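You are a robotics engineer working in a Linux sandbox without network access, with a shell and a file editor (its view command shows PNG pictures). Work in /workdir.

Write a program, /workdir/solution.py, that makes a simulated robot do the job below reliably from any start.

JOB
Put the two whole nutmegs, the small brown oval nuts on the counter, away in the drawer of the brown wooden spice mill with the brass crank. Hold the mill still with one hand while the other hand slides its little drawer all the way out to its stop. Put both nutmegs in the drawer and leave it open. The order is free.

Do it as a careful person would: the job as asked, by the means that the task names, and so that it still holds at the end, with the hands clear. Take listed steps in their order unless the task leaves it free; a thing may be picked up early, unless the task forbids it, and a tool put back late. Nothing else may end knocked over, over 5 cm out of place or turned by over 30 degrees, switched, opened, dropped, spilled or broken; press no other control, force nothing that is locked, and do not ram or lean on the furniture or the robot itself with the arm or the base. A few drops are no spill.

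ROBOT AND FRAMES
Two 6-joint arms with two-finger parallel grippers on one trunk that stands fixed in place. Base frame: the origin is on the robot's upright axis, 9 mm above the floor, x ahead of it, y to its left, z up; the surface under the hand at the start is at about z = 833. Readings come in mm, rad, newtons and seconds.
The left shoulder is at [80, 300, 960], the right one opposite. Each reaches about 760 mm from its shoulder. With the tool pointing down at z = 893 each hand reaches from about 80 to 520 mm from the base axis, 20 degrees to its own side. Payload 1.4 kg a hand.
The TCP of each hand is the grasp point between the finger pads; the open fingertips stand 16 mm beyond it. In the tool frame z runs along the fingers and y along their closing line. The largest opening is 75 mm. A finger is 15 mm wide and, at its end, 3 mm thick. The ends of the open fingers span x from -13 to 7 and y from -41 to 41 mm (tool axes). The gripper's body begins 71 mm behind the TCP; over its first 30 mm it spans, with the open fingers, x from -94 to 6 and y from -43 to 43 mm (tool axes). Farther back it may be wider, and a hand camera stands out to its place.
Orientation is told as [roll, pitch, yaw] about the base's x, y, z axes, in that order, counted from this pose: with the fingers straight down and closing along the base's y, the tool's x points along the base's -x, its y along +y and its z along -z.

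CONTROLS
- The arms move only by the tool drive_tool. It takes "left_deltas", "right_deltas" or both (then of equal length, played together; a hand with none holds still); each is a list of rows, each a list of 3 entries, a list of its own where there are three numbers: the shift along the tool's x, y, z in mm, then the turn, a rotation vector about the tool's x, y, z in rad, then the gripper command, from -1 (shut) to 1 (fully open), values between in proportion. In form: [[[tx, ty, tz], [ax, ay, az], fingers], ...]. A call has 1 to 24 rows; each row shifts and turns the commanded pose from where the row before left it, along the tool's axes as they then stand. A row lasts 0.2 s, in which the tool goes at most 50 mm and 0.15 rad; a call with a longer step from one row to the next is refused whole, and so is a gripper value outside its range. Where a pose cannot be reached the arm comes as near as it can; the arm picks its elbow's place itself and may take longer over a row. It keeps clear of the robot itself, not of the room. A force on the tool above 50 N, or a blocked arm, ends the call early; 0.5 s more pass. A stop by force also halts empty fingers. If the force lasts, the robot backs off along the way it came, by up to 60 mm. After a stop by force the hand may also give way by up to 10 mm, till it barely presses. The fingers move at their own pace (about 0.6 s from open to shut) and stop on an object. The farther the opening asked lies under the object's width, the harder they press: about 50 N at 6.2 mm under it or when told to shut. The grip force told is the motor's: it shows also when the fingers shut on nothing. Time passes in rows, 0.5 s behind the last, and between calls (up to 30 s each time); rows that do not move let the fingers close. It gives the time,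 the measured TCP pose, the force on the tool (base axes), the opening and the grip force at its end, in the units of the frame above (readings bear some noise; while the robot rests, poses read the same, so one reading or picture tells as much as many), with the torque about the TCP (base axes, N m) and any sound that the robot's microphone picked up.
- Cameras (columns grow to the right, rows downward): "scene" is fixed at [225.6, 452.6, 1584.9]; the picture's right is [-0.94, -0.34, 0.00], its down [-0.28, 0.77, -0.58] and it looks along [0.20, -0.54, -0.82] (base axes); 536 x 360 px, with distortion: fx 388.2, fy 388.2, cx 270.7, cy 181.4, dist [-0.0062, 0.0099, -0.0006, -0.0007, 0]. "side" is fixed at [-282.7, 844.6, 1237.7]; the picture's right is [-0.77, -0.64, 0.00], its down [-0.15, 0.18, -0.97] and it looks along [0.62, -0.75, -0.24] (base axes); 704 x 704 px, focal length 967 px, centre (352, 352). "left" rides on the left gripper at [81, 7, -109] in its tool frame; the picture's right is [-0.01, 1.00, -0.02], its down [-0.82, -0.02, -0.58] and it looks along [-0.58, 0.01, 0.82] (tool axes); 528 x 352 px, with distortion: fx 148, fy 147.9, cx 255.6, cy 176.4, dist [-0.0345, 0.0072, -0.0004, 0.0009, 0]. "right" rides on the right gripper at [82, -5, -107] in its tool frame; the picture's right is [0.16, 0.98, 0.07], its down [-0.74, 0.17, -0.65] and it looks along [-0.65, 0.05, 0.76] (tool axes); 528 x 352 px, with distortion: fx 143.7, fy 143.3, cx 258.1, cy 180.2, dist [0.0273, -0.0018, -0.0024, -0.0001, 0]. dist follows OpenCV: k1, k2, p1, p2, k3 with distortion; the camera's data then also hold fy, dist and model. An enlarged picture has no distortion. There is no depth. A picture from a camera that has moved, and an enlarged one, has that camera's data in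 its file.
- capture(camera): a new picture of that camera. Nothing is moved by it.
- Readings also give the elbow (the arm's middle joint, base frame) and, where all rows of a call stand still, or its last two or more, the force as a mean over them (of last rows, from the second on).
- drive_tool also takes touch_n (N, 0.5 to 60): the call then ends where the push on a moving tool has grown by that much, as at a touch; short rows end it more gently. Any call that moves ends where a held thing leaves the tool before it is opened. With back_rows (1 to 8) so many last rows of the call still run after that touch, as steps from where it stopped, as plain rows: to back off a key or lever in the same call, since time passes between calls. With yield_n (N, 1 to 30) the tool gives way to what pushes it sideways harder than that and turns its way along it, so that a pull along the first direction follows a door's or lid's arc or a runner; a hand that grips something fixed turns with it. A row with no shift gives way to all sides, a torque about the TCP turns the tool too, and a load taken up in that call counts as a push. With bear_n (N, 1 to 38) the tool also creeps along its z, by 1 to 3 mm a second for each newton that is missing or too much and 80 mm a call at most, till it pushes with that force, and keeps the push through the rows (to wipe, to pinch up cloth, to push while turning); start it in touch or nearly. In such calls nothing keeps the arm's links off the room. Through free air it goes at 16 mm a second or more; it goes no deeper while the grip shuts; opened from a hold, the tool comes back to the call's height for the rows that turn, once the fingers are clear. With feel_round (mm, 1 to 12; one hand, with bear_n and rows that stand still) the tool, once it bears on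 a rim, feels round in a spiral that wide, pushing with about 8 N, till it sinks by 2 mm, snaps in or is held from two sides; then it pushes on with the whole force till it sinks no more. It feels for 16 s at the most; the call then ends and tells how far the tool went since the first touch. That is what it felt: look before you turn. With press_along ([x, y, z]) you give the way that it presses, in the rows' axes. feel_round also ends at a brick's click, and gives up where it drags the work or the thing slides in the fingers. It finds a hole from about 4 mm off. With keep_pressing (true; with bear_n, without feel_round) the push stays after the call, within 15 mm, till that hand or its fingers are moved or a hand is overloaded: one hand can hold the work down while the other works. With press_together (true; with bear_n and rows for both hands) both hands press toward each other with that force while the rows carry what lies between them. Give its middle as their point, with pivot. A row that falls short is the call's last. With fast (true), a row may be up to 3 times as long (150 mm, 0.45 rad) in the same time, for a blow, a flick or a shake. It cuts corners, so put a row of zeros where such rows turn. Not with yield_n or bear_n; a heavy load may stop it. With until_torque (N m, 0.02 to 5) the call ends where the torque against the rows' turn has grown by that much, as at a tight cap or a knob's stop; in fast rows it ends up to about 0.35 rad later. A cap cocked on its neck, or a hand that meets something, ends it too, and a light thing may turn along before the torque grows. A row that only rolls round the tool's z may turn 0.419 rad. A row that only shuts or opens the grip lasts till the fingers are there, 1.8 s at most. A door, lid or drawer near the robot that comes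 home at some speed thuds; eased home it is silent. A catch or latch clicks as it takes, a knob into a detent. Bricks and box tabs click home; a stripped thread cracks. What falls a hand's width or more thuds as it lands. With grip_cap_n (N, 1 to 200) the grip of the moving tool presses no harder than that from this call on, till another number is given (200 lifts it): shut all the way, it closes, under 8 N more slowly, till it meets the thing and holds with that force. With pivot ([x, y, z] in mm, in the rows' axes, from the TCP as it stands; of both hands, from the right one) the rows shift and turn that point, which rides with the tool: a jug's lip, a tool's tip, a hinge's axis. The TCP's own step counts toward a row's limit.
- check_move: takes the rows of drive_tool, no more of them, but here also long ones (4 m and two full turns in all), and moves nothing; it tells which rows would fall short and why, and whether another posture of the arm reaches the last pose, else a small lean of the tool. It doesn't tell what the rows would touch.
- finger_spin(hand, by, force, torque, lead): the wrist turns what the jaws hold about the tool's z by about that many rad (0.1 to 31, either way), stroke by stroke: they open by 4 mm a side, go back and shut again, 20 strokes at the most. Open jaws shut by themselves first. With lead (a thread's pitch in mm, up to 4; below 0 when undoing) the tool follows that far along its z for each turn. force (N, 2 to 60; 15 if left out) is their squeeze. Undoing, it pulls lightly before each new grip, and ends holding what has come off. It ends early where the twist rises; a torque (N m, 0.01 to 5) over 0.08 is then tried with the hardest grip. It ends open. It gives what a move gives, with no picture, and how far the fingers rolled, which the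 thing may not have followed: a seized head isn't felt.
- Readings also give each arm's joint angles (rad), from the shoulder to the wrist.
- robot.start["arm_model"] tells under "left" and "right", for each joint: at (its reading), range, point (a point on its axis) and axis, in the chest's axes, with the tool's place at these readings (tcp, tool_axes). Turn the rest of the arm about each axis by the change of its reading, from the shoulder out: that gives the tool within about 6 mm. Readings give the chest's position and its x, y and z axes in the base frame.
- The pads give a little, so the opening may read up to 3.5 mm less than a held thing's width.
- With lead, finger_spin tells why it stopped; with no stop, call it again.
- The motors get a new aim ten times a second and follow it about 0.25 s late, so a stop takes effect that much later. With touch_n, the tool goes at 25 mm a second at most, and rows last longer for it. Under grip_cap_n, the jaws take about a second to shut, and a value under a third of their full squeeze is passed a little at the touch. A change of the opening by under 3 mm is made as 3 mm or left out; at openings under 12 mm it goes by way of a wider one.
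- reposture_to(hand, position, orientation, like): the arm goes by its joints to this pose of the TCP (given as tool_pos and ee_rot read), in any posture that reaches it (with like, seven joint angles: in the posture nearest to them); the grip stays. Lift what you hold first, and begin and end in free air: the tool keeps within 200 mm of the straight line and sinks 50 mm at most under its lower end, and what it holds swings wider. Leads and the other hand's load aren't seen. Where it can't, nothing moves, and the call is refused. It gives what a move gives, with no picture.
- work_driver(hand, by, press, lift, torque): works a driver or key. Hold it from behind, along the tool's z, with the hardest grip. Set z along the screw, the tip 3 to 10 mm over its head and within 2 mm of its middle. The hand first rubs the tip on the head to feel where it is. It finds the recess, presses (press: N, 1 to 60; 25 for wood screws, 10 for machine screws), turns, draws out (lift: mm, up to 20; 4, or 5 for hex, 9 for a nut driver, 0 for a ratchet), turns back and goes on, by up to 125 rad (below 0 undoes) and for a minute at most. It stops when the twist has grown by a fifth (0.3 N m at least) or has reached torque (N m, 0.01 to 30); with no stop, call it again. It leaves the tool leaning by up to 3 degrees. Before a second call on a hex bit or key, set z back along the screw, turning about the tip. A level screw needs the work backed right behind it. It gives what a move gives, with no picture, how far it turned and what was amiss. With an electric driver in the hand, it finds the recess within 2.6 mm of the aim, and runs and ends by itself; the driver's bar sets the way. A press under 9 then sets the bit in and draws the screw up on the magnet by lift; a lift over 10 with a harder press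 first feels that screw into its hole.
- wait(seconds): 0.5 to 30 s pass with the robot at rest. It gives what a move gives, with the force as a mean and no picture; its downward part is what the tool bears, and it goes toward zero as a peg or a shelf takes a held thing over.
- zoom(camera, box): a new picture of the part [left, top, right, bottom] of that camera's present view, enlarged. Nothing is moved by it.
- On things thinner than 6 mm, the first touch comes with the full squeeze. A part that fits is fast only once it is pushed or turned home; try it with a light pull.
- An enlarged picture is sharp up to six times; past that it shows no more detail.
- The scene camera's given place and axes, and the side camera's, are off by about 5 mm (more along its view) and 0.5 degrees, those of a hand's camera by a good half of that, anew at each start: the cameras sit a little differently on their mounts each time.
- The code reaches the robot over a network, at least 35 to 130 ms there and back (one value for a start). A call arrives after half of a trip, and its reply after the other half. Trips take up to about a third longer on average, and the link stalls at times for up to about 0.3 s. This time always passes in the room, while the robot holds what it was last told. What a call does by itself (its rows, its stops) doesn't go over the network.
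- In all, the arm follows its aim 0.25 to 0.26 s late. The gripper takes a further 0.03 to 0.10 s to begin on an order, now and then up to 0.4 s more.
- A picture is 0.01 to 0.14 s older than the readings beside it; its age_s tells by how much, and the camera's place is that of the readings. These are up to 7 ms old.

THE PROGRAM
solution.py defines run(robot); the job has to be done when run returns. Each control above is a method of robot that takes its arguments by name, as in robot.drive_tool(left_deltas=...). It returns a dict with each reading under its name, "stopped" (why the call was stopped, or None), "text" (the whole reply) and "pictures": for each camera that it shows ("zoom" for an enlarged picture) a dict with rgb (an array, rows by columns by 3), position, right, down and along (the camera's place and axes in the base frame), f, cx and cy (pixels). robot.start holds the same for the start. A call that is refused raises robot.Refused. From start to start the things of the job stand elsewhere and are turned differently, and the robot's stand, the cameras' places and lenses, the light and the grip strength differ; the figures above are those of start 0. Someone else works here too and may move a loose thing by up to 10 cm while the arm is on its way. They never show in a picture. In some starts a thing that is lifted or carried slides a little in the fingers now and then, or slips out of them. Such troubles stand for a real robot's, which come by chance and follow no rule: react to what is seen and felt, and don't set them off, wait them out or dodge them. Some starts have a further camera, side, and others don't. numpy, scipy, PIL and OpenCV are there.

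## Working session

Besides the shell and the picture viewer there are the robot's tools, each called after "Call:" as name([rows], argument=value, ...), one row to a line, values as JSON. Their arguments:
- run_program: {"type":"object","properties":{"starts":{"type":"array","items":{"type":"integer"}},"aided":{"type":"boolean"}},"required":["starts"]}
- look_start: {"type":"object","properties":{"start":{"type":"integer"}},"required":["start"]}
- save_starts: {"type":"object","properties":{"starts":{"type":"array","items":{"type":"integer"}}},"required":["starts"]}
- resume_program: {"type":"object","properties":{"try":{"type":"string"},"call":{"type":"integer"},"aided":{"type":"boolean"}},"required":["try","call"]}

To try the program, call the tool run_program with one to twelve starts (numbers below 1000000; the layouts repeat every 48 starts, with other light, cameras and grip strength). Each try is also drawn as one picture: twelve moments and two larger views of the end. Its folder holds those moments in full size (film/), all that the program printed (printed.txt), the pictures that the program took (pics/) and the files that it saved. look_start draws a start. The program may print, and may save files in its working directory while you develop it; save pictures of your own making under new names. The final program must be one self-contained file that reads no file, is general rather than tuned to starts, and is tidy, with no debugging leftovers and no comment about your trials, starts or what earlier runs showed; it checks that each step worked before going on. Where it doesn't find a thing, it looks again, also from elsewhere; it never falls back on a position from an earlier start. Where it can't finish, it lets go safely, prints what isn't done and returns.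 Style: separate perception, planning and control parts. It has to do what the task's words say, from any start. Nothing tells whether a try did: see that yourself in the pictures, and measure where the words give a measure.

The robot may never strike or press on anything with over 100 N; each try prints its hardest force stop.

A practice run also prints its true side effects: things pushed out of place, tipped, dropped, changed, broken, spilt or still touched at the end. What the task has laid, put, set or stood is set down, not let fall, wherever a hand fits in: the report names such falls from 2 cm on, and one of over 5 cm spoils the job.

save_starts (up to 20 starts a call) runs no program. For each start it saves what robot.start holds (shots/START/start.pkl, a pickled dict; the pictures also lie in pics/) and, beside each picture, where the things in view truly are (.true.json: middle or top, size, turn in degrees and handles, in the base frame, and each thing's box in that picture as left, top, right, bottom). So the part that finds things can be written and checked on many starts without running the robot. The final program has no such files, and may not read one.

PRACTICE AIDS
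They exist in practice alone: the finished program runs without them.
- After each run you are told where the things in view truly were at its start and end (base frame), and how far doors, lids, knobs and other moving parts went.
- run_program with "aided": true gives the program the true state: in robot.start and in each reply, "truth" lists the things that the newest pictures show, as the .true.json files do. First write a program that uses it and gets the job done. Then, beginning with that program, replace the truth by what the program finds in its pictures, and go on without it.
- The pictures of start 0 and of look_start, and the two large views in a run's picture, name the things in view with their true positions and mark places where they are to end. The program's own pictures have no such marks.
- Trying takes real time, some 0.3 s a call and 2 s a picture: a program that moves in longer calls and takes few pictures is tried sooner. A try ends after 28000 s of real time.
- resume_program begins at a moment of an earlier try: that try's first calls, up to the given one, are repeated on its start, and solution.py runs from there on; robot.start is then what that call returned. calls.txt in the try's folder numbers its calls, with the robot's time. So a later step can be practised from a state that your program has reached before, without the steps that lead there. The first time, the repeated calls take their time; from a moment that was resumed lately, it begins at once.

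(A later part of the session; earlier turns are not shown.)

```bash
cd /workdir && cat parts/p3_view.py parts/p4_world.py
```

```text
# ----------------------------------------------------------------------------------------------
# Perception
# ----------------------------------------------------------------------------------------------

def sample(image, pixels):
    """Image values at fractional pixel places."""
    places = np.asarray(pixels, np.float32).reshape(-1, 2)
    rows = np.zeros((-(-max(len(places), 1) // 512) * 512, 2), np.float32)
    rows[:len(places)] = np.clip(places, -9, 9999)
    values = cv2.remap(image, rows.reshape(-1, 512, 2), None, cv2.INTER_LINEAR, borderMode=cv2.BORDER_REPLICATE)
    return values.reshape((-1,) + image.shape[2:])[:len(places)].reshape(pixels.shape[:-1] + image.shape[2:])


class View:
    """A picture with its camera's geometry and its colours told against the counter's white."""

    def __init__(self, camera, picture):
        self.camera = camera
        axes = np.array([picture["right"], picture["down"], picture["along"]]).T
        self.told = self.pose = frame(Rotation.from_matrix(axes).as_matrix(), picture["position"])
        self.focal = np.array([picture["f"], picture.get("fy", picture["f"])])
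        self.middle = np.array([picture["cx"], picture["cy"]]) - 0.5
        self.dist = np.array(picture.get("dist", np.zeros(5)), float)
        self.rgb = cv2.GaussianBlur(np.asarray(picture["rgb"], np.float32), (0, 0), 0.7)
        self.size = np.array(self.rgb.shape[1::-1])
        self.clear = np.ones(self.rgb.shape[:2], np.float32)
        self.balance(self.rgb[::3, ::3].reshape(-1, 3))

    def balance(self, dots):
        """Take the lighter ones of these colours for white."""
        dim, bright = np.percentile(dots.min(1), [68, 93])
        white = np.median(dots[(dots.min(1) >= dim) & (dots.min(1) <= bright)], 0)
        self.tone = ((self.rgb + 3) / (white + 3)).astype(np.float32)
        red, green, blue = np.moveaxis(np.log(self.tone), -1, 0)
        self.brown = ramp(red - blue, 0.2, 0.42) * ramp(red - green, 0.04, 0.16) * ramp(red - green, 0.95, 0.7)
        self.wood = self.brown * ramp(red - green, 0.14, 0.27) * ramp(green, -0.5, -0.85)
        self.black = ramp(red, -0.8, -1.3) * ramp(red - blue, 0.35, 0.15)

    def pixels(self, local):
        """Pixels of points given in the camera's axes."""
        flat = local[..., :2] / np.maximum(local[..., 2:], 1e-3)
        x, y = np.moveaxis(np.clip(flat, -2.5, 2.5), -1, 0)
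        k1, k2, p1, p2, k3 = self.dist
        r2 = np.minimum(x * x + y * y, 1.2 * np.sum((self.size / 2 / self.focal) ** 2))
        bent = flat * (1 + r2 * (k1 + r2 * (k2 + r2 * k3)))[..., None]
        bent += np.stack([2 * p1 * x * y + p2 * (r2 + 2 * x * x), p1 * (r2 + 2 * y * y) + 2 * p2 * x * y], -1)
        return self.middle + self.focal * bent

    def project(self, points, pose=None):
        pose = self.pose if pose is None else pose
        return self.pixels((np.asarray(points, float) - pose[:3, 3]) @ pose[:3, :3])

    def rays(self, pixels):
        """Unit directions, in the camera's axes, in which these pixels look."""
        local = np.concatenate([(pixels - self.middle) / self.focal, np.ones(pixels.shape[:-1] + (1,))], -1)
        for _ in range(12):
            local[..., :2] += 0.8 * (pixels - self.pixels(local)) / self.focal
        return unit(local)

    def meet(self, pixels, height):
        """Where the rays of these pixels meet a level plane."""
        rays = self.rays(pixels) @ self.pose[:3, :3].T
        return self.pose[:3, 3] + rays * (height - self.pose[2, 3]) / np.minimum(rays[..., 2:], -1e-3)

    def shows(self, pixels, border=1):
        """Which pixels lie in the picture and are not hidden."""
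        inside = np.all((pixels >= border) & (pixels <= self.size - 1 - border), -1)
        return inside & (sample(self.clear, pixels) > 0.9)

    def hide(self, centres, radii):
        """Mark what these balls cover as hidden."""
        circle = heading(np.arange(14) * np.pi / 7)
        for centre, radius in zip(apply(inverse(self.pose), centres), radii):
            if norm(centre) > 1.05 * radius and centre[2] > 0:
                axes = tool_frame(centre, centre, [0.6, 0.8, 0])
                rim = apply(axes, circle * radius / np.sqrt(1 - (radius / norm(centre)) ** 2))
                rim[:, 2] = np.maximum(rim[:, 2], 0.1 * norm(rim))
                cv2.fillPoly(self.clear, [np.round(self.pixels(rim)).astype(np.int32)], 0.0)

    def silhouette(self, mill, spare):
        """The pixels that the mill covers, with some mm to spare."""
        mask = np.zeros(self.clear.shape, np.uint8)
        for name, part in MILL.items():
            spread = (part.edge + spare) * np.vstack([np.eye(3), -np.eye(3)])
            corners = (apply(mill.seat(name), part.corners())[:, None] + spread).reshape(-1, 3)
            local = apply(inverse(self.pose), mill.world(corners))
            local = local[local[:, 2] > 0.1 * norm(local)]
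            if len(local) > 2:
                cv2.fillPoly(mask, [cv2.convexHull(np.round(self.pixels(local)).astype(np.int32))], 1)
        return mask > 0


@dataclass
class Outline:
    """Visible outline points of the mill's parts, in the axes of the mill that they were made for."""
    mill: Mill
    points: np.ndarray
    normals: np.ndarray
    names: np.ndarray
    outer: np.ndarray

    def keep(self, which):
        return Outline(self.mill, self.points[which], self.normals[which], self.names[which], self.outer[which])

    def on(self, mill, aside=0.0):
        """The points in the base frame, on a mill that has changed a little."""
        slid = np.outer(np.isin(self.names, DRAWER), [mill.slide - self.mill.slide, 0, 0])
        swung = np.isin(self.names, CRANK)[:, None] * (mill.crank - self.mill.crank) * np.cross(UP, self.points)
        return mill.world(self.points + slid + swung + aside)


def mill_outline(mill, eye, spacing=4.0):
    """The mill's outline against the room, and that of brass against wood, as seen from a place."""
    eye = mill.local(eye)
    points, normals, names, fans = [], [], [], {}
    for name, part in MILL.items():
        corners = apply(mill.seat(name), part.corners())
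        centre = corners.mean(0)
        rays = (corners - eye) @ tool_frame(eye, centre - eye, [0.31, 0.17, -0.93])[:3, :3]
        flat = rays[:, :2] / np.maximum(rays[:, 2:], 1.0)
        ring = corners[cv2.convexHull(flat.astype(np.float32), returnPoints=False)[:, 0]]
        sides = np.roll(ring, -1, 0) - ring
        outward = unit(np.cross(sides, ring - eye))
        outward *= np.sign(np.sum(outward * (ring - centre), -1))[:, None]
        ends = np.cumsum(norm(sides))
        along = np.arange(spacing / 2, ends[-1], spacing)
        k = np.searchsorted(ends, along)
        points.append(ring[k] + sides[k] - unit(sides[k]) * (ends[k] - along)[:, None] + part.edge * outward[k])
        normals.append(outward[k])
        names += [name] * len(k)
        fans[name] = outward, centre, norm(corners - centre).max() + part.edge
    points, normals, names = np.concatenate(points), np.concatenate(normals), np.array(names)
    rays = points + 1.5 * normals - eye
    seen, outer, on_wood = np.ones(len(points), bool), np.ones(len(points), bool), np.zeros(len(points), bool)
    for name, (outward, centre, radius) in fans.items():
        part, to_part = MILL[name], inverse(mill.seat(name))
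        k = np.flatnonzero(((rays @ outward.T).max(1) < part.edge + 0.5) & (names != name))
        way = unit(rays[k])
        ranges = (way @ (centre - eye))[:, None] + np.linspace(-radius, radius, 25)
        depth = part.distance(apply(to_part, eye + ranges[..., None] * way[:, None]))
        nearest = ranges[np.arange(len(k)), np.maximum(depth, 0).argmin(1)]
        seen[k] &= (nearest > norm(rays[k])) & (part.distance(apply(to_part, points[k])) > 1.0)
        outer[k] = False
        on_wood[k] |= name in WOOD
    return Outline(mill, points, normals, names, outer).keep(seen & (outer | (on_wood != np.isin(names, WOOD))))


def find_edges(view, pixels, across, span, shade):
    """Across each outline pixel, the likeliest edge with the shade on its inner side, and its merit."""
    steps = np.arange(-np.ceil(span.max(initial=2)) - 4, np.ceil(span.max(initial=2)) + 5)
    line = pixels[:, None] + steps[:, None] * across[:, None]
    band = line + np.array([-1.2, 0, 1.2])[:, None, None, None] * (across[:, ::-1] * [1, -1])[:, None]
    slope = norm(np.gradient(sample(view.tone, band).mean(0), axis=1))
    shaded = ndimage.uniform_filter1d(sample(shade, band).mean(0), 3, axis=1)
    merit = np.tanh(slope / 0.09) * np.roll(shaded, 2, 1) * (1 - 0.7 * np.roll(shaded, -3, 1))
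    merit *= (slope >= np.roll(slope, 1, 1)) & (slope >= np.roll(slope, -1, 1)) & (np.abs(steps) <= span[:, None])
    merit *= view.shows(line)
    rows = np.arange(len(pixels))
    best = np.clip((merit * np.exp(-(steps / span[:, None]) ** 2)).argmax(1), 1, len(steps) - 2)
    before, peak, after = (slope[rows, best + k] for k in (-1, 0, 1))
    offset = steps[best] + np.clip((after - before) / np.maximum(4 * peak - 2 * before - 2 * after, 1e-6), -0.5, 0.5)
    return pixels + offset[:, None] * across, merit[rows, best]


class MillEdges:
    """The edges in a picture that belong to the mill's outline where it is believed to be."""

    def __init__(self, view, world, reach):
        self.view = view
        mill, pose = world.mill(), world.camera(view)
        outline = mill_outline(mill, pose[:3, 3])
        self.outline = outline = outline.keep(view.shows(view.project(outline.on(mill), pose), 3))
        tangents = unit(np.cross(outline.normals, outline.points - mill.local(pose[:3, 3])))
        pixels, out, on = (view.project(outline.on(mill, aside), pose) for aside in (0.0, outline.normals, tangents))
        across = unit((on - pixels)[:, ::-1] * [1, -1])
        gain = np.sum((out - pixels) * across, -1)
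        self.across, self.noise = across * np.sign(gain)[:, None], np.hypot(gain, 0.7)
        self.edges, self.merit = find_edges(view, pixels, self.across, np.clip(reach * np.abs(gain), 2, 45), view.brown)

    def misses(self, world):
        pixels = self.view.project(self.outline.on(world.mill()), world.camera(self.view))
        return np.sum((pixels - self.edges) * self.across, -1) / self.noise + world["picture"][3]


class FingerEdges:
    """The edges in a hand camera's picture that belong to its own fingers."""

    def __init__(self, view, world, reach):
        self.view = view
        width = world.width[view.camera]
        lines = [(np.array(line) + [0, width / 2, 0]) * [1, side, 1] for line in FINGER_LINES for side in (1, -1)]
        shares = np.linspace(0.1, 0.9, 5)[:, None, None]
        parts = [((line[:-1] + shares * np.diff(line, axis=0)).reshape(-1, 3), np.tile(np.diff(line, axis=0), (5, 1)),
                  np.tile([0, outward, 0], (5 * len(line) - 5, 1))) for line, outward in zip(lines, (-1, 1, 1, -1))]
        self.points, tangents, normals = (np.concatenate(part) for part in zip(*parts))
        pixels, out, on = (self.project(world, aside) for aside in (0.0, normals, unit(tangents)))
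        across = unit((on - pixels)[:, ::-1] * [1, -1])
        gain = np.sum((out - pixels) * across, -1)
        self.across, self.noise = across * np.sign(gain)[:, None], 0.6 * np.hypot(gain, 0.7)
        self.edges, self.merit = find_edges(view, pixels, self.across, np.clip(reach * np.abs(gain), 2, 45), view.black)

    def project(self, world, aside=0.0):
        return self.view.project(self.points + aside, world.mount(self.view.camera))

    def misses(self, world):
        return np.sum((self.project(world) - self.edges) * self.across, -1) / self.noise + world["picture"][3]


def contrast(view, inner, outer, shade):
    """How much more of the shade lies at the inner pixels of outlines than at their outer ones."""
    usable = view.shows(inner) & view.shows(outer)
    total = np.sum(usable * (sample(shade, inner) - sample(shade, outer)), -1)
    return total / (usable.sum(-1) + 0.3 * usable.shape[-1] + 1)


def wooden_spots(view, count):
    """Places within reach, at the counter's middling height, where a picture shows a block of dark wood on a light ground."""
    x, y, z = grid(np.arange(-100.0, 900, 14), np.arange(-1100.0, 1101, 14), [np.mean(COUNTER_HEIGHTS)])
    feet = np.stack([x, y, z], -1)
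    feet = feet[view.shows(view.project(feet + 50 * UP)) & (np.hypot(x - 60, np.abs(y) - 300) < 900)]
    beside = unit(np.cross(feet - view.pose[:3, 3], UP))[:, None]
    inner, outer = (view.project(feet[:, None] + side[:, None] * beside + height[:, None] * UP)
                    for side, height in (grid([-44, -15, 15, 44], [0, 27, 54]), grid([-110, 110], [0, 40, 80, 120])))
    score = (np.mean(sample(view.wood, inner) * view.shows(inner), -1) - np.mean(sample(view.wood, outer), -1)
             + 0.4 * np.mean(ramp(sample(view.tone, outer)[..., 2], 0.4, 0.8), -1))
    spots = []
    for _ in range(count if len(feet) else 0):
        spots.append(feet[score.argmax()] + 50 * UP)
        score[norm(np.cross(feet + 50 * UP - spots[-1], unit(spots[-1] - view.pose[:3, 3]))) < 90] = -9
    return spots


def guess_mills(view, heights, count=4):
    """The likeliest poses of the mill in a picture, best first, for a counter at one of these heights."""
    eye = view.pose[:3, 3]
    found = []
    for spot in wooden_spots(view, count):
        steps = np.arange(-45.0, 46, 5) * view.focal[0] / norm(spot - eye)
        shifts = np.stack(grid(steps, steps), -1)
        tries = []
        for yaw in np.radians(np.arange(0, 360, 15)):
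            outline = mill_outline(Mill(frame(turn(yaw * UP), spot - 50 * UP), 1.0), eye, 10.0)
            outline = outline.keep(outline.outer)
            for height in heights:
                foot = eye + (spot - eye) * (height + 50 - eye[2]) / (spot[2] - eye[2]) - 50 * UP
                mill = Mill(frame(turn(yaw * UP), foot), height / NOMINAL_COUNTER)
                sides = [view.project(outline.on(mill, step * outline.normals)) + shifts[:, None] for step in (-4, 6)]
                fit = contrast(view, *sides, view.brown) * np.sqrt(len(outline.points))
                foot = view.meet(view.project(foot) + shifts[fit.argmax()], height)
                tries.append((fit.max(), replace(mill, pose=frame(mill.pose[:3, :3], foot))))
        found.append(max(tries, key=lambda entry: entry[0]))
    return [mill for _, mill in sorted(found, key=lambda entry: -entry[0])]


class Belief:
    """A joint Gaussian estimate of named groups of numbers."""

    def __init__(self):
        self.mean, self.cov, self.slots = np.zeros(0), np.zeros((0, 0)), {}

    def __getitem__(self, key):
        return self.mean[self.slots[key]]

    def __setitem__(self, key, value):
        self.mean[self.slots[key]] = value

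    def doubt(self, key):
        return np.sqrt(np.abs(np.diag(self.cov)[self.slots[key]]))

    def reset(self, key, value, doubt):
        if key not in self.slots:
            self.slots = {**self.slots, key: len(self.mean) + np.arange(len(doubt))}
            self.mean, self.cov = np.pad(self.mean, (0, len(doubt))), np.pad(self.cov, (0, len(doubt)))
        self[key] = value
        self.loosen(key, doubt, 0.0)

    def loosen(self, key, doubt, keep=1.0):
        """Add new doubt, keeping a share of the old."""
        shares = np.ones(len(self.mean))
        shares[self.slots[key]] = keep
        self.cov = self.cov * np.outer(shares, shares)
        self.cov[self.slots[key], self.slots[key]] += np.square(doubt)

    def varied(self, step=0.0):
        twin = copy.copy(self)
        twin.mean = self.mean + step
        return twin

    def adopt(self, twin):
        self.mean, self.cov, self.slots = twin.mean, twin.cov, twin.slots

    def slopes(self, measure, keys):
        """A measure's values and their derivatives by all numbers; only those under the keys can matter."""
        values = measure(self)
        slopes = np.zeros(values.shape + self.mean.shape)
        for k in np.concatenate([self.slots[key] for key in keys]):
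            if self.cov[k, k] > 0:
                slopes[..., k] = (measure(self.varied(1e-5 * np.eye(len(self.mean))[k])) - values) / 1e-5
        return values, slopes

    def informed(self, guess, measure, keys, weight, tolerance):
        """The belief once it is known that a measure, linearised at a guess, is about zero; large misses count less."""
        misses, slopes = guess.slopes(measure, keys)
        result = guess.varied()
        for _ in range(5):
            left = misses + slopes @ (result.mean - guess.mean)
            weighted = slopes.T * weight / (1 + (left / tolerance) ** 2) ** 2
            cov = np.linalg.solve(np.eye(len(self.mean)) + self.cov @ weighted @ slopes, self.cov)
            result.mean = self.mean - cov @ weighted @ (misses + slopes @ (self.mean - guess.mean))
        result.cov = (cov + cov.T) / 2
        return result


PLAY = np.array([1.5, 1.5, 1.5, 0.006, 0.006, 0.006])
LOADED_PLAY = 3 * PLAY
PICTURE = np.array([0.4, 0.4, 0.8, 0.3])


class World(Belief):
    """What is known of the counter, the mill and the nutmeg aimed at, and of the errors of joints and cameras."""

    def __init__(self, bodies):
        super().__init__()
        self.bodies = bodies
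        self.angles, self.width, self.carrier = {}, {}, None
        for hand in HANDS:
            self.reset((hand, "joints"), 0.0, np.radians([1.0, 1.2, 1.2, 2.6, 2.6, 2.6]))
            self.reset((hand, "play"), 0.0, PLAY)
            self.reset(hand, 0.0, [2.5, 2.5, 3.5, 0.005, 0.005, 0.005])
        for camera in ("scene", "side"):
            self.reset(camera, 0.0, [5.0, 5.0, 9.0, 0.009, 0.009, 0.009])
        self.reset("picture", 0.0, PICTURE)
        self.reset("size", [0.0, 1.0], [35.0, 0.02])
        self.reset("mill", 0.0, np.zeros(6))
        self.reset("works", 0.0, [1.0, 0.06])
        self.reset("nutmeg", 0.0, np.zeros(3))

    def joints(self, hand):
        return self.angles[hand] + self[hand, "joints"]

    def tool(self, hand):
        return self.bodies[hand].arm.pose(self.joints(hand)) @ nudge(self[hand, "play"])

    def mount(self, hand):
        return self.bodies[hand].camera @ nudge(self[hand])

    def camera(self, view):
        name = view.camera
        pose = self.tool(name) @ self.mount(name) if name in HANDS else view.told @ nudge(self[name])
        return pose @ frame(position=self["picture"][:3])

    def balls(self, hand):
        return self.bodies[hand].balls(self.bodies[hand].arm.solve(self.tool(hand)), self.width[hand])

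    def counter(self):
        return self["size"][0]

    def mill(self):
        place = self["mill"]
        pose = frame(turn([place[3], place[4], 0]) @ turn(place[5] * UP), place[:3] + self.counter() * UP)
        return Mill(pose, self["size"].prod() / NOMINAL_COUNTER, *self["works"])

    def nutmeg(self):
        return self["nutmeg"] + self.counter() * UP

    def put_mill(self, pose):
        lean = np.cross(UP, pose[:3, 2])
        self["mill"] = [*(pose[:3, 3] - self.counter() * UP), *lean[:2], bearing(turn(-lean) @ pose[:3, 0])]

    def moved(self, hand, angles, width):
        """Follow an arm to new readings; a carried mill goes along."""
        way = norm(angles - self.angles.get(hand, angles))
        grip = inverse(self.tool(hand)) @ self.mill().pose if hand == self.carrier else None
        self.angles, self.width = {**self.angles, hand: angles}, {**self.width, hand: width}
        keep = np.exp(-way / (0.7 if grip is None else 3.0))
        self[hand, "play"] *= keep
        self.loosen((hand, "play"), (PLAY if grip is None else LOADED_PLAY) * np.sqrt(1 - keep ** 2), keep)
        if grip is not None:
            self.put_mill(self.tool(hand) @ grip)
            self.loosen("mill", np.sqrt(way) * np.array([6, 6, 6, 0.035, 0.035, 0.035]))

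    def lifted(self, hand):
        self.carrier = hand
        self.loosen((hand, "play"), LOADED_PLAY)

    def landed(self, doubt):
        """The carried mill stands on the counter again, so many mm from where it is believed to."""
        self.reset((self.carrier, "play"), 0.0, PLAY)
        self.reset("mill", self["mill"] * [1, 1, 0, 0, 0, 1], [doubt, doubt, 0, 0, 0, doubt / 100])
        self.carrier = None

    def jolted(self, doubt):
        """The mill may have been pushed by some mm."""
        free = float(self.carrier is not None)
        self.loosen("mill", doubt * np.array([1, 1, 0.8 * free, 0.007 * free, 0.007 * free, 0.009]))

    def masked(self, view):
        """A picture that was just taken, with its camera placed as believed and the arms marked as hiding."""
        view.pose = self.camera(view)
        for hand in HANDS:
            centres, radii = self.balls(hand)
            view.hide(centres, radii + (2 if hand == view.camera else 10))
        return self.balanced(view)

    def balanced(self, view):
        """The picture with its colours told against the counter round the mill, if enough of that shows."""
        if self.counter() and not self.carrier:
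            radius, angle = grid(np.arange(110, 330, 20), np.arange(0, 2 * np.pi, 0.1))
            around = view.project(self.mill().pose[:3, 3] + radius[:, None] * heading(angle))
            if view.shows(around).sum() > 100:
                view.balance(sample(view.rgb, around[view.shows(around)]))
        return view

    @staticmethod
    def camera_keys(view):
        name = view.camera
        return [name, "picture"] + ([(name, "joints"), (name, "play")] if name in HANDS else [])

    def rough_guess(self, view, keys):
        """The variation, along the three most doubtful ways, that lays the mill's outline best over the picture."""
        outline = mill_outline(self.mill(), self.camera(view)[:3, 3], 6.0)
        places = view.project(outline.on(self.mill()), self.camera(view))
        outline = outline.keep(outline.outer & np.all(np.abs(places / view.size - 0.5) < 0.55, -1))
        if len(outline.points) < 8:
            return self
        sides = np.array([-3.0, 4.5])[:, None, None] * outline.normals
        pixels, slopes = self.slopes(lambda w: view.project(outline.on(w.mill(), sides), w.camera(view)), keys)
        flat = slopes[0].reshape(-1, len(self.mean))
        spread, ways = np.linalg.eigh(flat @ self.cov @ flat.T)
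        amounts = np.stack(grid(*(np.linspace(-3, 3, count) for count in (7, 15, 21))), -1)
        steps = amounts @ (self.cov @ flat.T @ ways[:, -3:] / np.sqrt(spread[-3:])).T
        inner, outer = np.moveaxis(pixels[..., None] + slopes @ steps.T, -1, 1)
        return self.varied(steps[np.argmax(contrast(view, inner, outer, view.brown) - 0.004 * norm(amounts) ** 2)])

    def fitted(self, view, kind, keys, reaches, rough=False):
        """The belief after matching edges of a kind in a picture, the edges, and which of them agree with it."""
        prior = self.varied()
        prior.reset("picture", 0.0, PICTURE)
        guess = prior.rough_guess(view, keys) if rough else prior
        for reach in reaches:
            edges = kind(view, guess, reach)
            guess = prior.informed(guess, edges.misses, keys, edges.merit * 0.4 * min(4 / reach, 1), 0.4 * reach)
        return guess, edges, (np.abs(edges.misses(guess)) < 1.3) & (edges.merit > 0.08)

    def fit_mill(self, view):
        """The belief after matching the mill's outline in a picture, the points matched and their share."""
        keys = self.camera_keys(view) + ["size", "mill", "works"]
        guess, _, found = self.fitted(view, MillEdges, keys, (10, 7, 5, 3.5, 2.5), rough=True)
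        return guess, int(found.sum()), found.sum() / max(len(found), 1)

    def see_mill(self, view):
        """Take in a picture of the mill, which may have been pushed a little. False if it does not show as believed."""
        guess, count, share = self.fit_mill(view)
        if share < 0.72:
            pushed = self.varied()
            pushed.jolted(13.0)
            second = pushed.fit_mill(view)
            if second[1] > 1.2 * count + 8 and second[2] > 0.6:
                guess, count, share = second
        good = count >= 25 and share > 0.45
        if good:
            self.adopt(guess)
        view.pose = self.camera(view)
        return good

    def votes(self, view, key, steps):
        """How well a picture agrees with the mill as believed but for each of these steps."""
        votes = []
        for step in steps:
            twin = self.varied()
            twin[key] += step
            edges = MillEdges(view, twin, 3.0)
            votes.append(np.sum((np.abs(edges.misses(twin)) < 1.8) * ramp(edges.merit, 0.05, 0.4) - 0.3))
        return np.array(votes)

    def see_drawer(self, view):
        """Read afresh from a picture how far the drawer is out. False if the picture does not tell."""
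        self.loosen("works", [3.0, 0.03])
        if not self.see_mill(view):
            return False
        steps = np.linspace(0, TRAVEL, 23) - self["works"][0]
        votes = self.votes(view, "works", np.outer(steps, [1, 0]))
        step = steps[votes.argmax()]
        if votes.max() < votes[np.abs(steps - step) > 7].max() + 3:
            return False
        if abs(step) > 3:
            self.reset("works", self["works"] + [step, 0], [2.0, 0.06])
            self.see_mill(view)
        return True

    def see_nutmeg(self, view, pixel):
        """Take in where a picture shows the nutmeg aimed at."""
        def misses(world):
            return (view.project(world.nutmeg(), world.camera(view)) - pixel) / noise

        noise = 0.7 * np.hypot(view.focal[0] / norm(self.nutmeg() - view.pose[:3, 3]), 0.7)
        self.reset("picture", 0.0, PICTURE)
        guess = self
        for _ in range(3):
            guess = self.informed(guess, misses, self.camera_keys(view) + ["size", "nutmeg"], np.ones(2), 1e3)
        self.adopt(guess)
        view.pose = self.camera(view)

    def feel_counter(self, hand):
        """Take in that a hand rests on the counter."""
        centres, radii = self.bodies[hand].hand(self.width[hand])

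        def misses(world):
            return np.min(apply(world.tool(hand), centres)[:, 2] - radii, keepdims=True) - world.counter()

        self.adopt(self.informed(self, misses, [(hand, "joints"), (hand, "play"), "size"], np.ones(1), 1e3))

    def supposing(self, mill, eye):
        """The belief if the mill stood about here as seen from a place."""
        twin = self.varied()
        if not self.counter():
            twin["size"] = [mill.pose[2, 3], 1.0]
        twin.reset("mill", [*mill.pose[:2, 3], 0, 0, 0, bearing(mill.pose[:3, 0])], [12, 12, 0, 0, 0, 0.15])
        sight = mill.pose[:3, 3] - eye
        link = np.eye(len(self.mean))
        link[self.slots["mill"][:2], self.slots["size"][0]] = sight[:2] / sight[2]
        twin.cov = link @ twin.cov @ link.T
        return twin

    def see_fingers(self, view):
        """Learn from the fingers in a hand camera's picture how that camera sits."""
        guess, edges, found = self.fitted(view, FingerEdges, [view.camera, "picture"], (10, 7, 4, 2.5))
        good = np.mean(found & (edges.merit > 0.3)) > 0.7
        if good:
            self.adopt(guess)
        return good
```

```bash
cd /workdir && cat parts/p5_room.py parts/p6_path.py
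```

```text
def spot_nutmegs(view, mill, height):
    """Pixels and places of the small brown ovals that a picture shows lying free on the counter."""
    blue = view.tone[..., 2]
    free = (view.clear > 0) & ~view.silhouette(mill, 3.0)
    free[[0, -1]], free[:, [0, -1]] = False, False
    labels, _ = ndimage.label((view.brown > 0.3) & (blue < 0.45) & free)
    radius = NUTMEG * mill.scale
    found = []
    for label, box in enumerate(ndimage.find_objects(labels), 1):
        middle = np.array([box[1].start + box[1].stop - 1, box[0].start + box[0].stop - 1]) / 2
        place = view.meet(middle, height + radius)
        if np.hypot(place[0], abs(place[1]) - 300) > 1000:
            continue
        span = int(2.5 * np.abs(view.project(place + radius * np.eye(3)) - middle).max()) + 3
        window = tuple(slice(max(part.start - span, 0), part.stop + span) for part in box)
        seed = labels[window] == label
        dark, ground = np.percentile(blue[window][seed], 50), np.percentile(blue[window][free[window]], 65)
        patches, _ = ndimage.label((blue[window] < 0.58 * dark + 0.42 * ground) & free[window])
        blob = patches == max(np.bincount(patches[seed]).argmax(), 1)
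        if blob.sum() < 8 or blob.sum() > blob[1:-1, 1:-1].sum() or ground < max(0.35, 2 * dark):
            continue
        red, green, _ = view.tone[window][blob].mean(0)
        if red > 2.05 * green or view.brown[window][blob].mean() < 0.35:
            continue
        apart = ndimage.distance_transform_edt(~blob)
        ring = view.tone[window][(apart > 0.15 * span) & (apart < 0.4 * span) & free[window]]
        plain = (ring[:, 2] > 0.6 * ground) & (ring.max(1) < 1.3 * ring.min(1))
        if np.mean(~free[window][apart == 1]) > 0.15 or plain.sum() <= 0.8 * len(ring):
            continue
        pixels = np.argwhere(blob)[:, ::-1] + [window[1].start, window[0].start]
        cloud = view.rays(pixels.astype(float)) * norm(place - view.pose[:3, 3]) / radius
        spread, axes = np.linalg.eigh(np.cov(cloud.T))
        halves = ((cloud - cloud.mean(0)) @ axes[:, 2] > 0) & (spread[2] > 0.72)
        for half in np.unique(halves):
            narrow, long = 2 * np.sqrt(np.abs(np.linalg.eigvalsh(np.cov(cloud[halves == half].T, ddof=0))[1:]))
            if 0.68 < narrow < 1.35 and long < 1.7:
                found.append(pixels[halves == half].mean(0))
    found = np.array([pixel for k, pixel in enumerate(found) if all(norm(pixel - seen) > 3 for seen in found[:k])])
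    return found.reshape(-1, 2), view.meet(found.reshape(-1, 2), height + radius)


def track_nutmeg(view, mill, place):
    """The pixel of a nutmeg that lies close to a place, though partly hidden; None if there is none."""
    radius = NUTMEG * mill.scale
    across, down = np.meshgrid(*[np.arange(-36.0, 37)] * 2)
    facing = tool_frame(place, place - view.pose[:3, 3], view.pose[:3, 1])
    pixels = view.project(apply(facing, np.stack([across, down, 0 * down], -1)))
    usable = view.shows(pixels) & (sample(view.silhouette(mill, 1.5).astype(np.float32), pixels) < 0.5)
    brown = sample(ramp(view.brown, 0.15, 0.45) * ramp(view.tone[..., 2], 0.55, 0.4), pixels)
    apart = np.hypot(across, down)
    disc, ring = apart[18:-18, 18:-18] < radius, np.abs(apart[18:-18, 18:-18] - 1.5 * radius) < 0.25 * radius
    score = (cv2.filter2D((2.0 * brown - 1) * usable, -1, disc / disc.sum())
             - 1.5 * cv2.filter2D(1.0 * brown * usable, -1, ring / ring.sum()) - apart / 150 - (apart > 16))
    return pixels.reshape(-1, 2)[score.argmax()] if score.max() > 0.2 else None


def counter_marks(view, mill, height):
    """1 where a picture shows bare counter (large, even, whitish patches), -1 where another thing, 0 if unsure."""
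    logs = np.log(view.tone)
    light = cv2.GaussianBlur(logs.mean(-1), (0, 0), 0.7)
    tint = cv2.GaussianBlur(logs - logs.mean(-1, keepdims=True), (0, 0), 1.3)
    change = np.hypot(*np.gradient(light)) + 2.5 * norm(np.hypot(*np.gradient(tint, axis=(0, 1))))
    whitish = (light > -1.1) & (norm(tint) < 0.13) & (view.clear > 0)
    limit = max(0.024, 2.6 * np.percentile(change[whitish], 30)) if whitish.any() else 0.0
    labels, count = ndimage.label(ndimage.binary_opening(whitish & (change < limit), np.ones((3, 3))))
    spots = view.project(np.stack(grid(np.arange(-300.0, 1100, 10), np.arange(-1200.0, 1200, 10), [height]), -1))
    column, row = np.round(spots[view.shows(spots)]).astype(int).T
    large = np.bincount(labels[row, column], minlength=count + 1) > 400
    large[0] = False
    bare, even = (ndimage.binary_dilation(mask, np.ones((5, 5))) & whitish for mask in (large[labels], labels > 0))
    return (bare * 1.0 - ~(even | (view.clear == 0) | view.silhouette(mill, 10.0))).astype(np.float32)


class Room:
    """What stands in the way: the counter up to its front edge, all on it that was not seen through, and the robot's stand."""

    CELL = 10.0
    STAND = (Block((-115, -435, 0), (155, 435, 860)), Block((-85, -35, 0), (-15, 35, 1500), 30.0),
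             Block((-110, -125, 1465), (170, 125, 1650)))

    def __init__(self, sights, mill, height, nutmegs):
        self.height = height
        self.origin = np.array([-300.0, -1100.0, height])
        self.sights = sights
        cells = self.origin + self.CELL * np.stack(np.meshgrid(range(131), range(221), [0], indexing="ij"), -1)[:, :, 0]
        bare, covered = self.votes(cells)
        self.inward, self.edge = self.front_edge(np.sqrt(bare / (bare + covered + 0.1)), bare + covered > 0, mill)
        solid = (bare <= 0.22 * covered) & (self.depth(cells) > 25)
        solid &= MILL["plinth"].distance(mill.local(cells)) > np.where(covered > 0, 25, 90)
        for nutmeg in nutmegs:
            solid &= norm(cells - nutmeg) > 34
        solid = ndimage.binary_opening(solid, np.ones((3, 3)))
        bare, covered = self.votes(cells[solid][:, None] + self.CELL * np.arange(int(29 * mill.scale))[:, None] * UP)
        self.tops = np.full(solid.shape, -1)
        self.tops[solid] = np.cumsum(np.where(bare > 0.22 * covered, -1, 1), 1).argmax(1) + 1
        real = (self.tops > 7) | ndimage.binary_erosion(solid, np.ones((5, 5)))
        self.tops[~ndimage.binary_propagation(real, mask=solid)] = -1
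        along = np.cross(UP, self.inward)
        ends = np.array([[60, 300, 0], [60, -300, 0], mill.pose[:3, 3]]) @ along
        beside = (cells @ along < ends.min() - 280) | (cells @ along > ends.max() + 280)
        self.tops[beside & (self.depth(cells) <= 25)] = 32
        levels = np.arange(64)
        cupboards = (self.depth(cells) > 270 * mill.scale)[..., None] & (levels > 43 * mill.scale)
        empty = (levels > self.tops[..., None]) & ~cupboards
        self.field = (ndimage.distance_transform_edt(empty) - 0.3).astype(np.float32) * self.CELL

    def votes(self, points):
        """From how many places bare counter was seen behind these points, and from how many something else."""
        places = {}
        for view, marks in self.sights:
            pixels = view.project(points)
            key = id(view) if view.camera in HANDS else view.camera
            places[key] = places.get(key, 0) + sample(marks, pixels) * view.shows(pixels)
        return sum(vote > 0.4 for vote in places.values()), sum(vote < -0.4 for vote in places.values())

    def front_edge(self, share, seen, mill):
        """The line between robot and mill with the most bare counter behind it and the least before it."""
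        angle, depth = grid(np.radians(np.arange(-110, 111, 1.0)), np.arange(40.0, 420, 5))
        inward = heading(angle)
        edge = inward @ mill.pose[:3, 3] - depth
        possible = edge > 60 * inward[:, 0] + 300 * np.abs(inward[:, 1]) + 50
        inward, edge, depth = inward[possible], edge[possible], depth[possible]
        line = (mill.pose[:3, 3] - depth[:, None] * inward)[:, None] + np.cross(UP, inward)[:, None] * np.arange(-450, 451, 30)[:, None]
        lean = ((share - 0.55) * seen).astype(np.float32)
        score = sum(np.sign(step) * sample(lean, (line + step * inward[:, None] - self.origin)[..., 1::-1] / self.CELL).sum(1)
                    for step in (-40, -20, -6, 6, 20, 40))
        return inward[score.argmax()], edge[score.argmax()]

    def depth(self, points):
        """How far points lie behind the counter's front edge."""
        return points @ self.inward - self.edge

    def above(self, points):
        """Distance of points from the counter and the cabinets under it."""
        rise, before = points[..., 2] - self.height, -35 - self.depth(points)
        return np.where(before > 0, np.hypot(before, np.maximum(rise, 0)), rise)

    def distance(self, points):
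        """Distance of points from all else."""
        index = np.moveaxis((points - self.origin) / self.CELL, -1, 0)
        nearest = ndimage.map_coordinates(self.field, index, order=1, mode="nearest")
        return np.min([nearest] + [part.distance(points) for part in self.STAND], 0)


def agreed_nutmegs(views, mill, height):
    """The places on the counter where most pictures show a nutmeg, best first."""
    sightings = [(place, view) for view in views for place in spot_nutmegs(view, mill, height)[1]]
    groups = []
    for place, view in sorted(sightings, key=lambda seen: unit(seen[0] - seen[1].pose[:3, 3])[2]):
        misses = [norm(np.cross(group[0][0] - place, unit(place - view.pose[:3, 3])))
                  if all(view is not seen for _, seen in group) else np.inf for group in groups]
        if min(misses, default=np.inf) < 14:
            groups[np.argmin(misses)].append((place, view))
        else:
            groups.append([(place, view)])

    def support(group):
        pixels = [(view, view.project(group[0][0])) for view in views]
        bare = sum(view.shows(pixel) and sample(view.tone, pixel)[2] > 0.7 for view, pixel in pixels
                   if all(view is not seen for _, seen in group))
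        return len(group) - 0.7 * bare

    return [group[0][0] for group in sorted(groups, key=support, reverse=True) if support(group) > 0]


# ----------------------------------------------------------------------------------------------
# Planning
# ----------------------------------------------------------------------------------------------

JOINT_LEVERS = np.array([500.0, 500.0, 400.0, 250.0, 200.0, 125.0])
PLACE_LEVERS = np.array([1.0, 1.0, 150.0])


def fill_in(path, levers, step):
    """Points along a path's legs, at most a step (mm, at the levers) apart."""
    legs = [np.linspace(a, b, int(norm((b - a) * levers) / step) + 2)[1:] for a, b in zip(path, path[1:])]
    return np.concatenate([[path[0]]] + legs)


def find_path(start, goal, levers, clearance, margin, rounds):
    """Waypoints from start to goal that keep a margin, less near the ends if these are tight; None if none are found."""
    at_start, at_goal = clearance(np.array([start, goal])) - 2.0
    random = np.random.default_rng(0)

    def free(line):
        from_start, to_goal = norm((line - start) * levers), norm((line - goal) * levers)
        return clearance(line) >= np.minimum(np.minimum(at_start + 0.07 * from_start, at_goal + 0.07 * to_goal), margin)

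    def grow(tree, target):
        branch = min(tree, key=lambda nodes: norm((nodes[-1] - target) * levers))
        line = fill_in([branch[-1], target], levers, 12.0)
        count = np.cumprod(free(line)).sum()
        if count == len(line) or count > 3:
            tree.append(branch + [line[count - 1 if count == len(line) else count - 2]])
        return count == len(line)

    trees = [[start]], [[goal]]
    for attempt in range(rounds):
        near, far = trees[attempt % 2], trees[1 - attempt % 2]
        if grow(far, near[-1][-1]):
            break
        spread = min(50 + 4 * attempt, 220) / levers
        grow(far, start + random.random() * (goal - start) + spread * random.normal(size=len(start)))
    else:
        return None
    path = trees[0][-1] + trees[1][-1][-2::-1]
    for _ in range(30 if len(path) > 2 else 0):
        i, j = np.sort(random.choice(len(path) - 1, 2, replace=False))
        a, b = (path[k] + random.random() * (path[k + 1] - path[k]) for k in (i, j))
        if free(fill_in([a, b], levers, 12.0)).all():
            path = path[:i + 1] + [a, b] + path[j + 1:]
    return path


@dataclass
class Grasps:
    """Tool poses in the axes of a thing, the ways back to where their approaches begin, their merits, and the opening."""
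    poses: np.ndarray
    backs: np.ndarray
    merit: np.ndarray
    width: float

    def __getitem__(self, which):
        return Grasps(self.poses[which], self.backs[which], self.merit[which], self.width)

    def __len__(self):
        return len(self.merit)

    def best(self):
        return self.merit.max(initial=-np.inf)

    def before(self, share=1.0):
        return shifted(self.poses, share * self.backs)

    def rated(self, gain, usable):
        """The usable ones with their merit raised, best first."""
        better = replace(self, merit=self.merit + gain)[usable]
        return better[np.argsort(-better.merit)]

    def spread(self, count, apart):
        """So many of the best, leaving out those that are turned nearly as a better one."""
        left, chosen = np.argsort(-self.merit), []
        while len(left) and len(chosen) < count:
            chosen.append(left[0])
            left = left[np.sum(self.poses[left, :3, :3] * self.poses[left[0], :3, :3], (1, 2)) < 1 + 2 * np.cos(apart)]
        return self[np.array(chosen, int)]

    def clear_of(self, mill, body, touching=(), laden=False):
        """Those whose approach keeps hand and nutmeg off the mill; the fingers may come close to the parts named."""
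        centres, radii = body.hand(self.width)
        fingers = np.arange(len(radii)) < 2 * len(FINGER)
        radii = radii + np.where(fingers, 1.5 + 0.05 * np.maximum(-centres[:, 2], 0), 5.0)
        if laden:
            centres, radii, fingers = np.vstack([centres, IN_HAND]), np.append(radii, 13.5 * mill.scale), np.append(fingers, True)
        left, room = self, np.full(len(self), np.inf)
        for share in (0.0, 0.3, 0.65, 1.0):
            points = apply(left.before(share), centres)
            spare = np.concatenate([mill.distance(points[:, fingers], touching), mill.distance(points[:, ~fingers])], 1)
            room = np.minimum(room, (spare - radii).min(1))
            left, room = left[room > 0], room[room > 0]
        return left.rated(ramp(room, 0, 6) - 1, room > 0)


def slanted(slopes, bearings, rolls):
    """Tool poses at the origin that point down by these angles (degrees), along these bearings, with these rolls."""
    slope, toward, roll = np.radians(grid(slopes, bearings, rolls))
    along = np.cos(slope)[:, None] * heading(toward) - np.sin(slope)[:, None] * UP
    return tool_frame(np.zeros(3), along, heading(toward + np.pi / 2)) @ frame(turn(roll[:, None] * UP))


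def rim_grasps(scale, body):
    """Pinching the hopper's wall, one finger inside."""
    around, lean, side = grid(np.radians(np.arange(0, 360, 6.0)), np.radians(np.arange(-60, 61, 10.0)), [1, -1])
    outward = heading(around)
    down = -np.cos(HOPPER_SLOPE) * UP - np.sin(HOPPER_SLOPE) * outward
    normal = np.cos(HOPPER_SLOPE) * outward - np.sin(HOPPER_SLOPE) * UP
    tangent = np.cross(UP, outward)
    poses = tool_frame(np.zeros(3), np.cos(lean)[:, None] * down + np.sin(lean)[:, None] * tangent, side[:, None] * normal)
    pad = apply(poses, fill_in(np.array(PAD), 1.0, 2.0))
    depth, aside = np.sum(pad * down[:, None], -1), np.sum(pad * tangent[:, None], -1)
    sink = 21.0 * scale - depth.max(1)
    aside[depth + sink[:, None] < 0] = np.nan
    low, high = np.nanmin(aside, 1), np.nanmax(aside, 1)
    hopper = MILL["hopper"]
    rim = scale * (hopper.radii[1] * outward + (hopper.foot[2] + hopper.length) * UP)
    poses = shifted(poses, rim - 3.0 * normal + sink[:, None] * down - (low + high)[:, None] / 2 * tangent)
    grasps = Grasps(poses, -55.0 * down, -0.4 * lean ** 2, 26.0)[high - low < 46 * scale]
    return grasps.clear_of(Mill(frame(), scale), body, ("hopper",))


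def knob_grasps(scale, body):
    """Pinching the drawer's knob across its rim."""
    poses = slanted(np.arange(15, 91, 6.0), np.arange(60, 301, 8.0), np.arange(0, 360, 6.0))
    poses = poses[np.abs(poses[:, 0, 1]) < 0.12]
    poses = shifted(poses @ frame(position=[2, 0, -6]), scale * KNOB)
    closing = poses[:, :3, 1]
    backs = [0.5, 0, 0.6] - 0.5 * poses[:, :3, 2]
    backs = 45 * unit(backs - closing * np.sum(backs * closing, -1, keepdims=True))
    grasps = Grasps(poses, backs, -2 * np.abs(closing[:, 0]) - 0.4 * closing[:, 2] ** 2, 20 * scale + 16)
    centres, radii = body.hand(grasps.width)
    grasps = grasps[(apply(poses, centres)[..., 2] - radii).min(1) > 5]
    return grasps.clear_of(Mill(frame(), scale), body, ("knob",))


def pick_grasps(scale, body):
    """Pinching a nutmeg whose middle is at the origin, with the fingertips just off the counter."""
    poses = slanted(np.arange(20, 91, 5.0), np.arange(0, 360, 10.0), np.arange(0, 360, 10.0)) @ frame(position=-IN_HAND)
    tips = [(x, y, 16) for x in (-6, 6) for y in (-14, 14)]
    lowest = apply(poses, tips)[..., 2].min(1) + NUTMEG * scale
    poses = shifted(poses, np.maximum(-lowest, 0)[:, None] * UP)
    held = inverse(poses)[:, :3, 3]
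    inside = np.minimum(6 - np.abs(held[:, 0]), 15 - held[:, 2])
    centres, radii = body.hand(22)
    spare = (apply(poses, centres)[..., 2] + NUTMEG * scale - radii)[:, radii > 3].min(1)
    merit = ramp(inside, 1.5, 6) + 0.5 * ramp(spare, 2, 12) - 1.5 - 1.5 * np.abs(poses[:, 2, 1]) - 0.4 * (1 + poses[:, 2, 2])
    backs = 60 * unit(UP - 0.5 * poses[:, :3, 2])
    merit -= 0.4 * ramp(unit((poses @ body.camera)[:, :3, 3] + backs)[:, 2], 0.75, 0.35)
    return Grasps(poses, backs, merit, 20 * scale + 22)[(inside > 1.5) & (spare > 3)]


def drop_grasps(scale, body):
    """Holding a nutmeg low in the open drawer, on either side of its middle."""
    poses = slanted(np.arange(24, 91, 8.0), np.arange(60, 301, 12.0), np.arange(0, 360, 20.0)) @ frame(position=-IN_HAND)
    out, aside, fall = grid([78.0, 90.0], [-12.0, 0.0, 12.0], [6.0, 15.0, 32.0])
    spots = scale * np.stack([out, aside, np.full_like(out, DRAWER_FLOOR + NUTMEG)], -1) + fall[:, None] * UP
    merit = np.repeat(-0.15 * (fall > 10) - 1.5 * (fall > 20) - 0.2 * (aside == 0), len(poses))
    poses = shifted(poses, spots[:, None]).reshape(-1, 4, 4)
    grasps = Grasps(poses, 58 * scale * unit(UP - 0.3 * poses[:, :3, 2]), merit, 20 * scale + 9)
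    return grasps.clear_of(Mill(frame(), scale, TRAVEL), body, laden=True)
```

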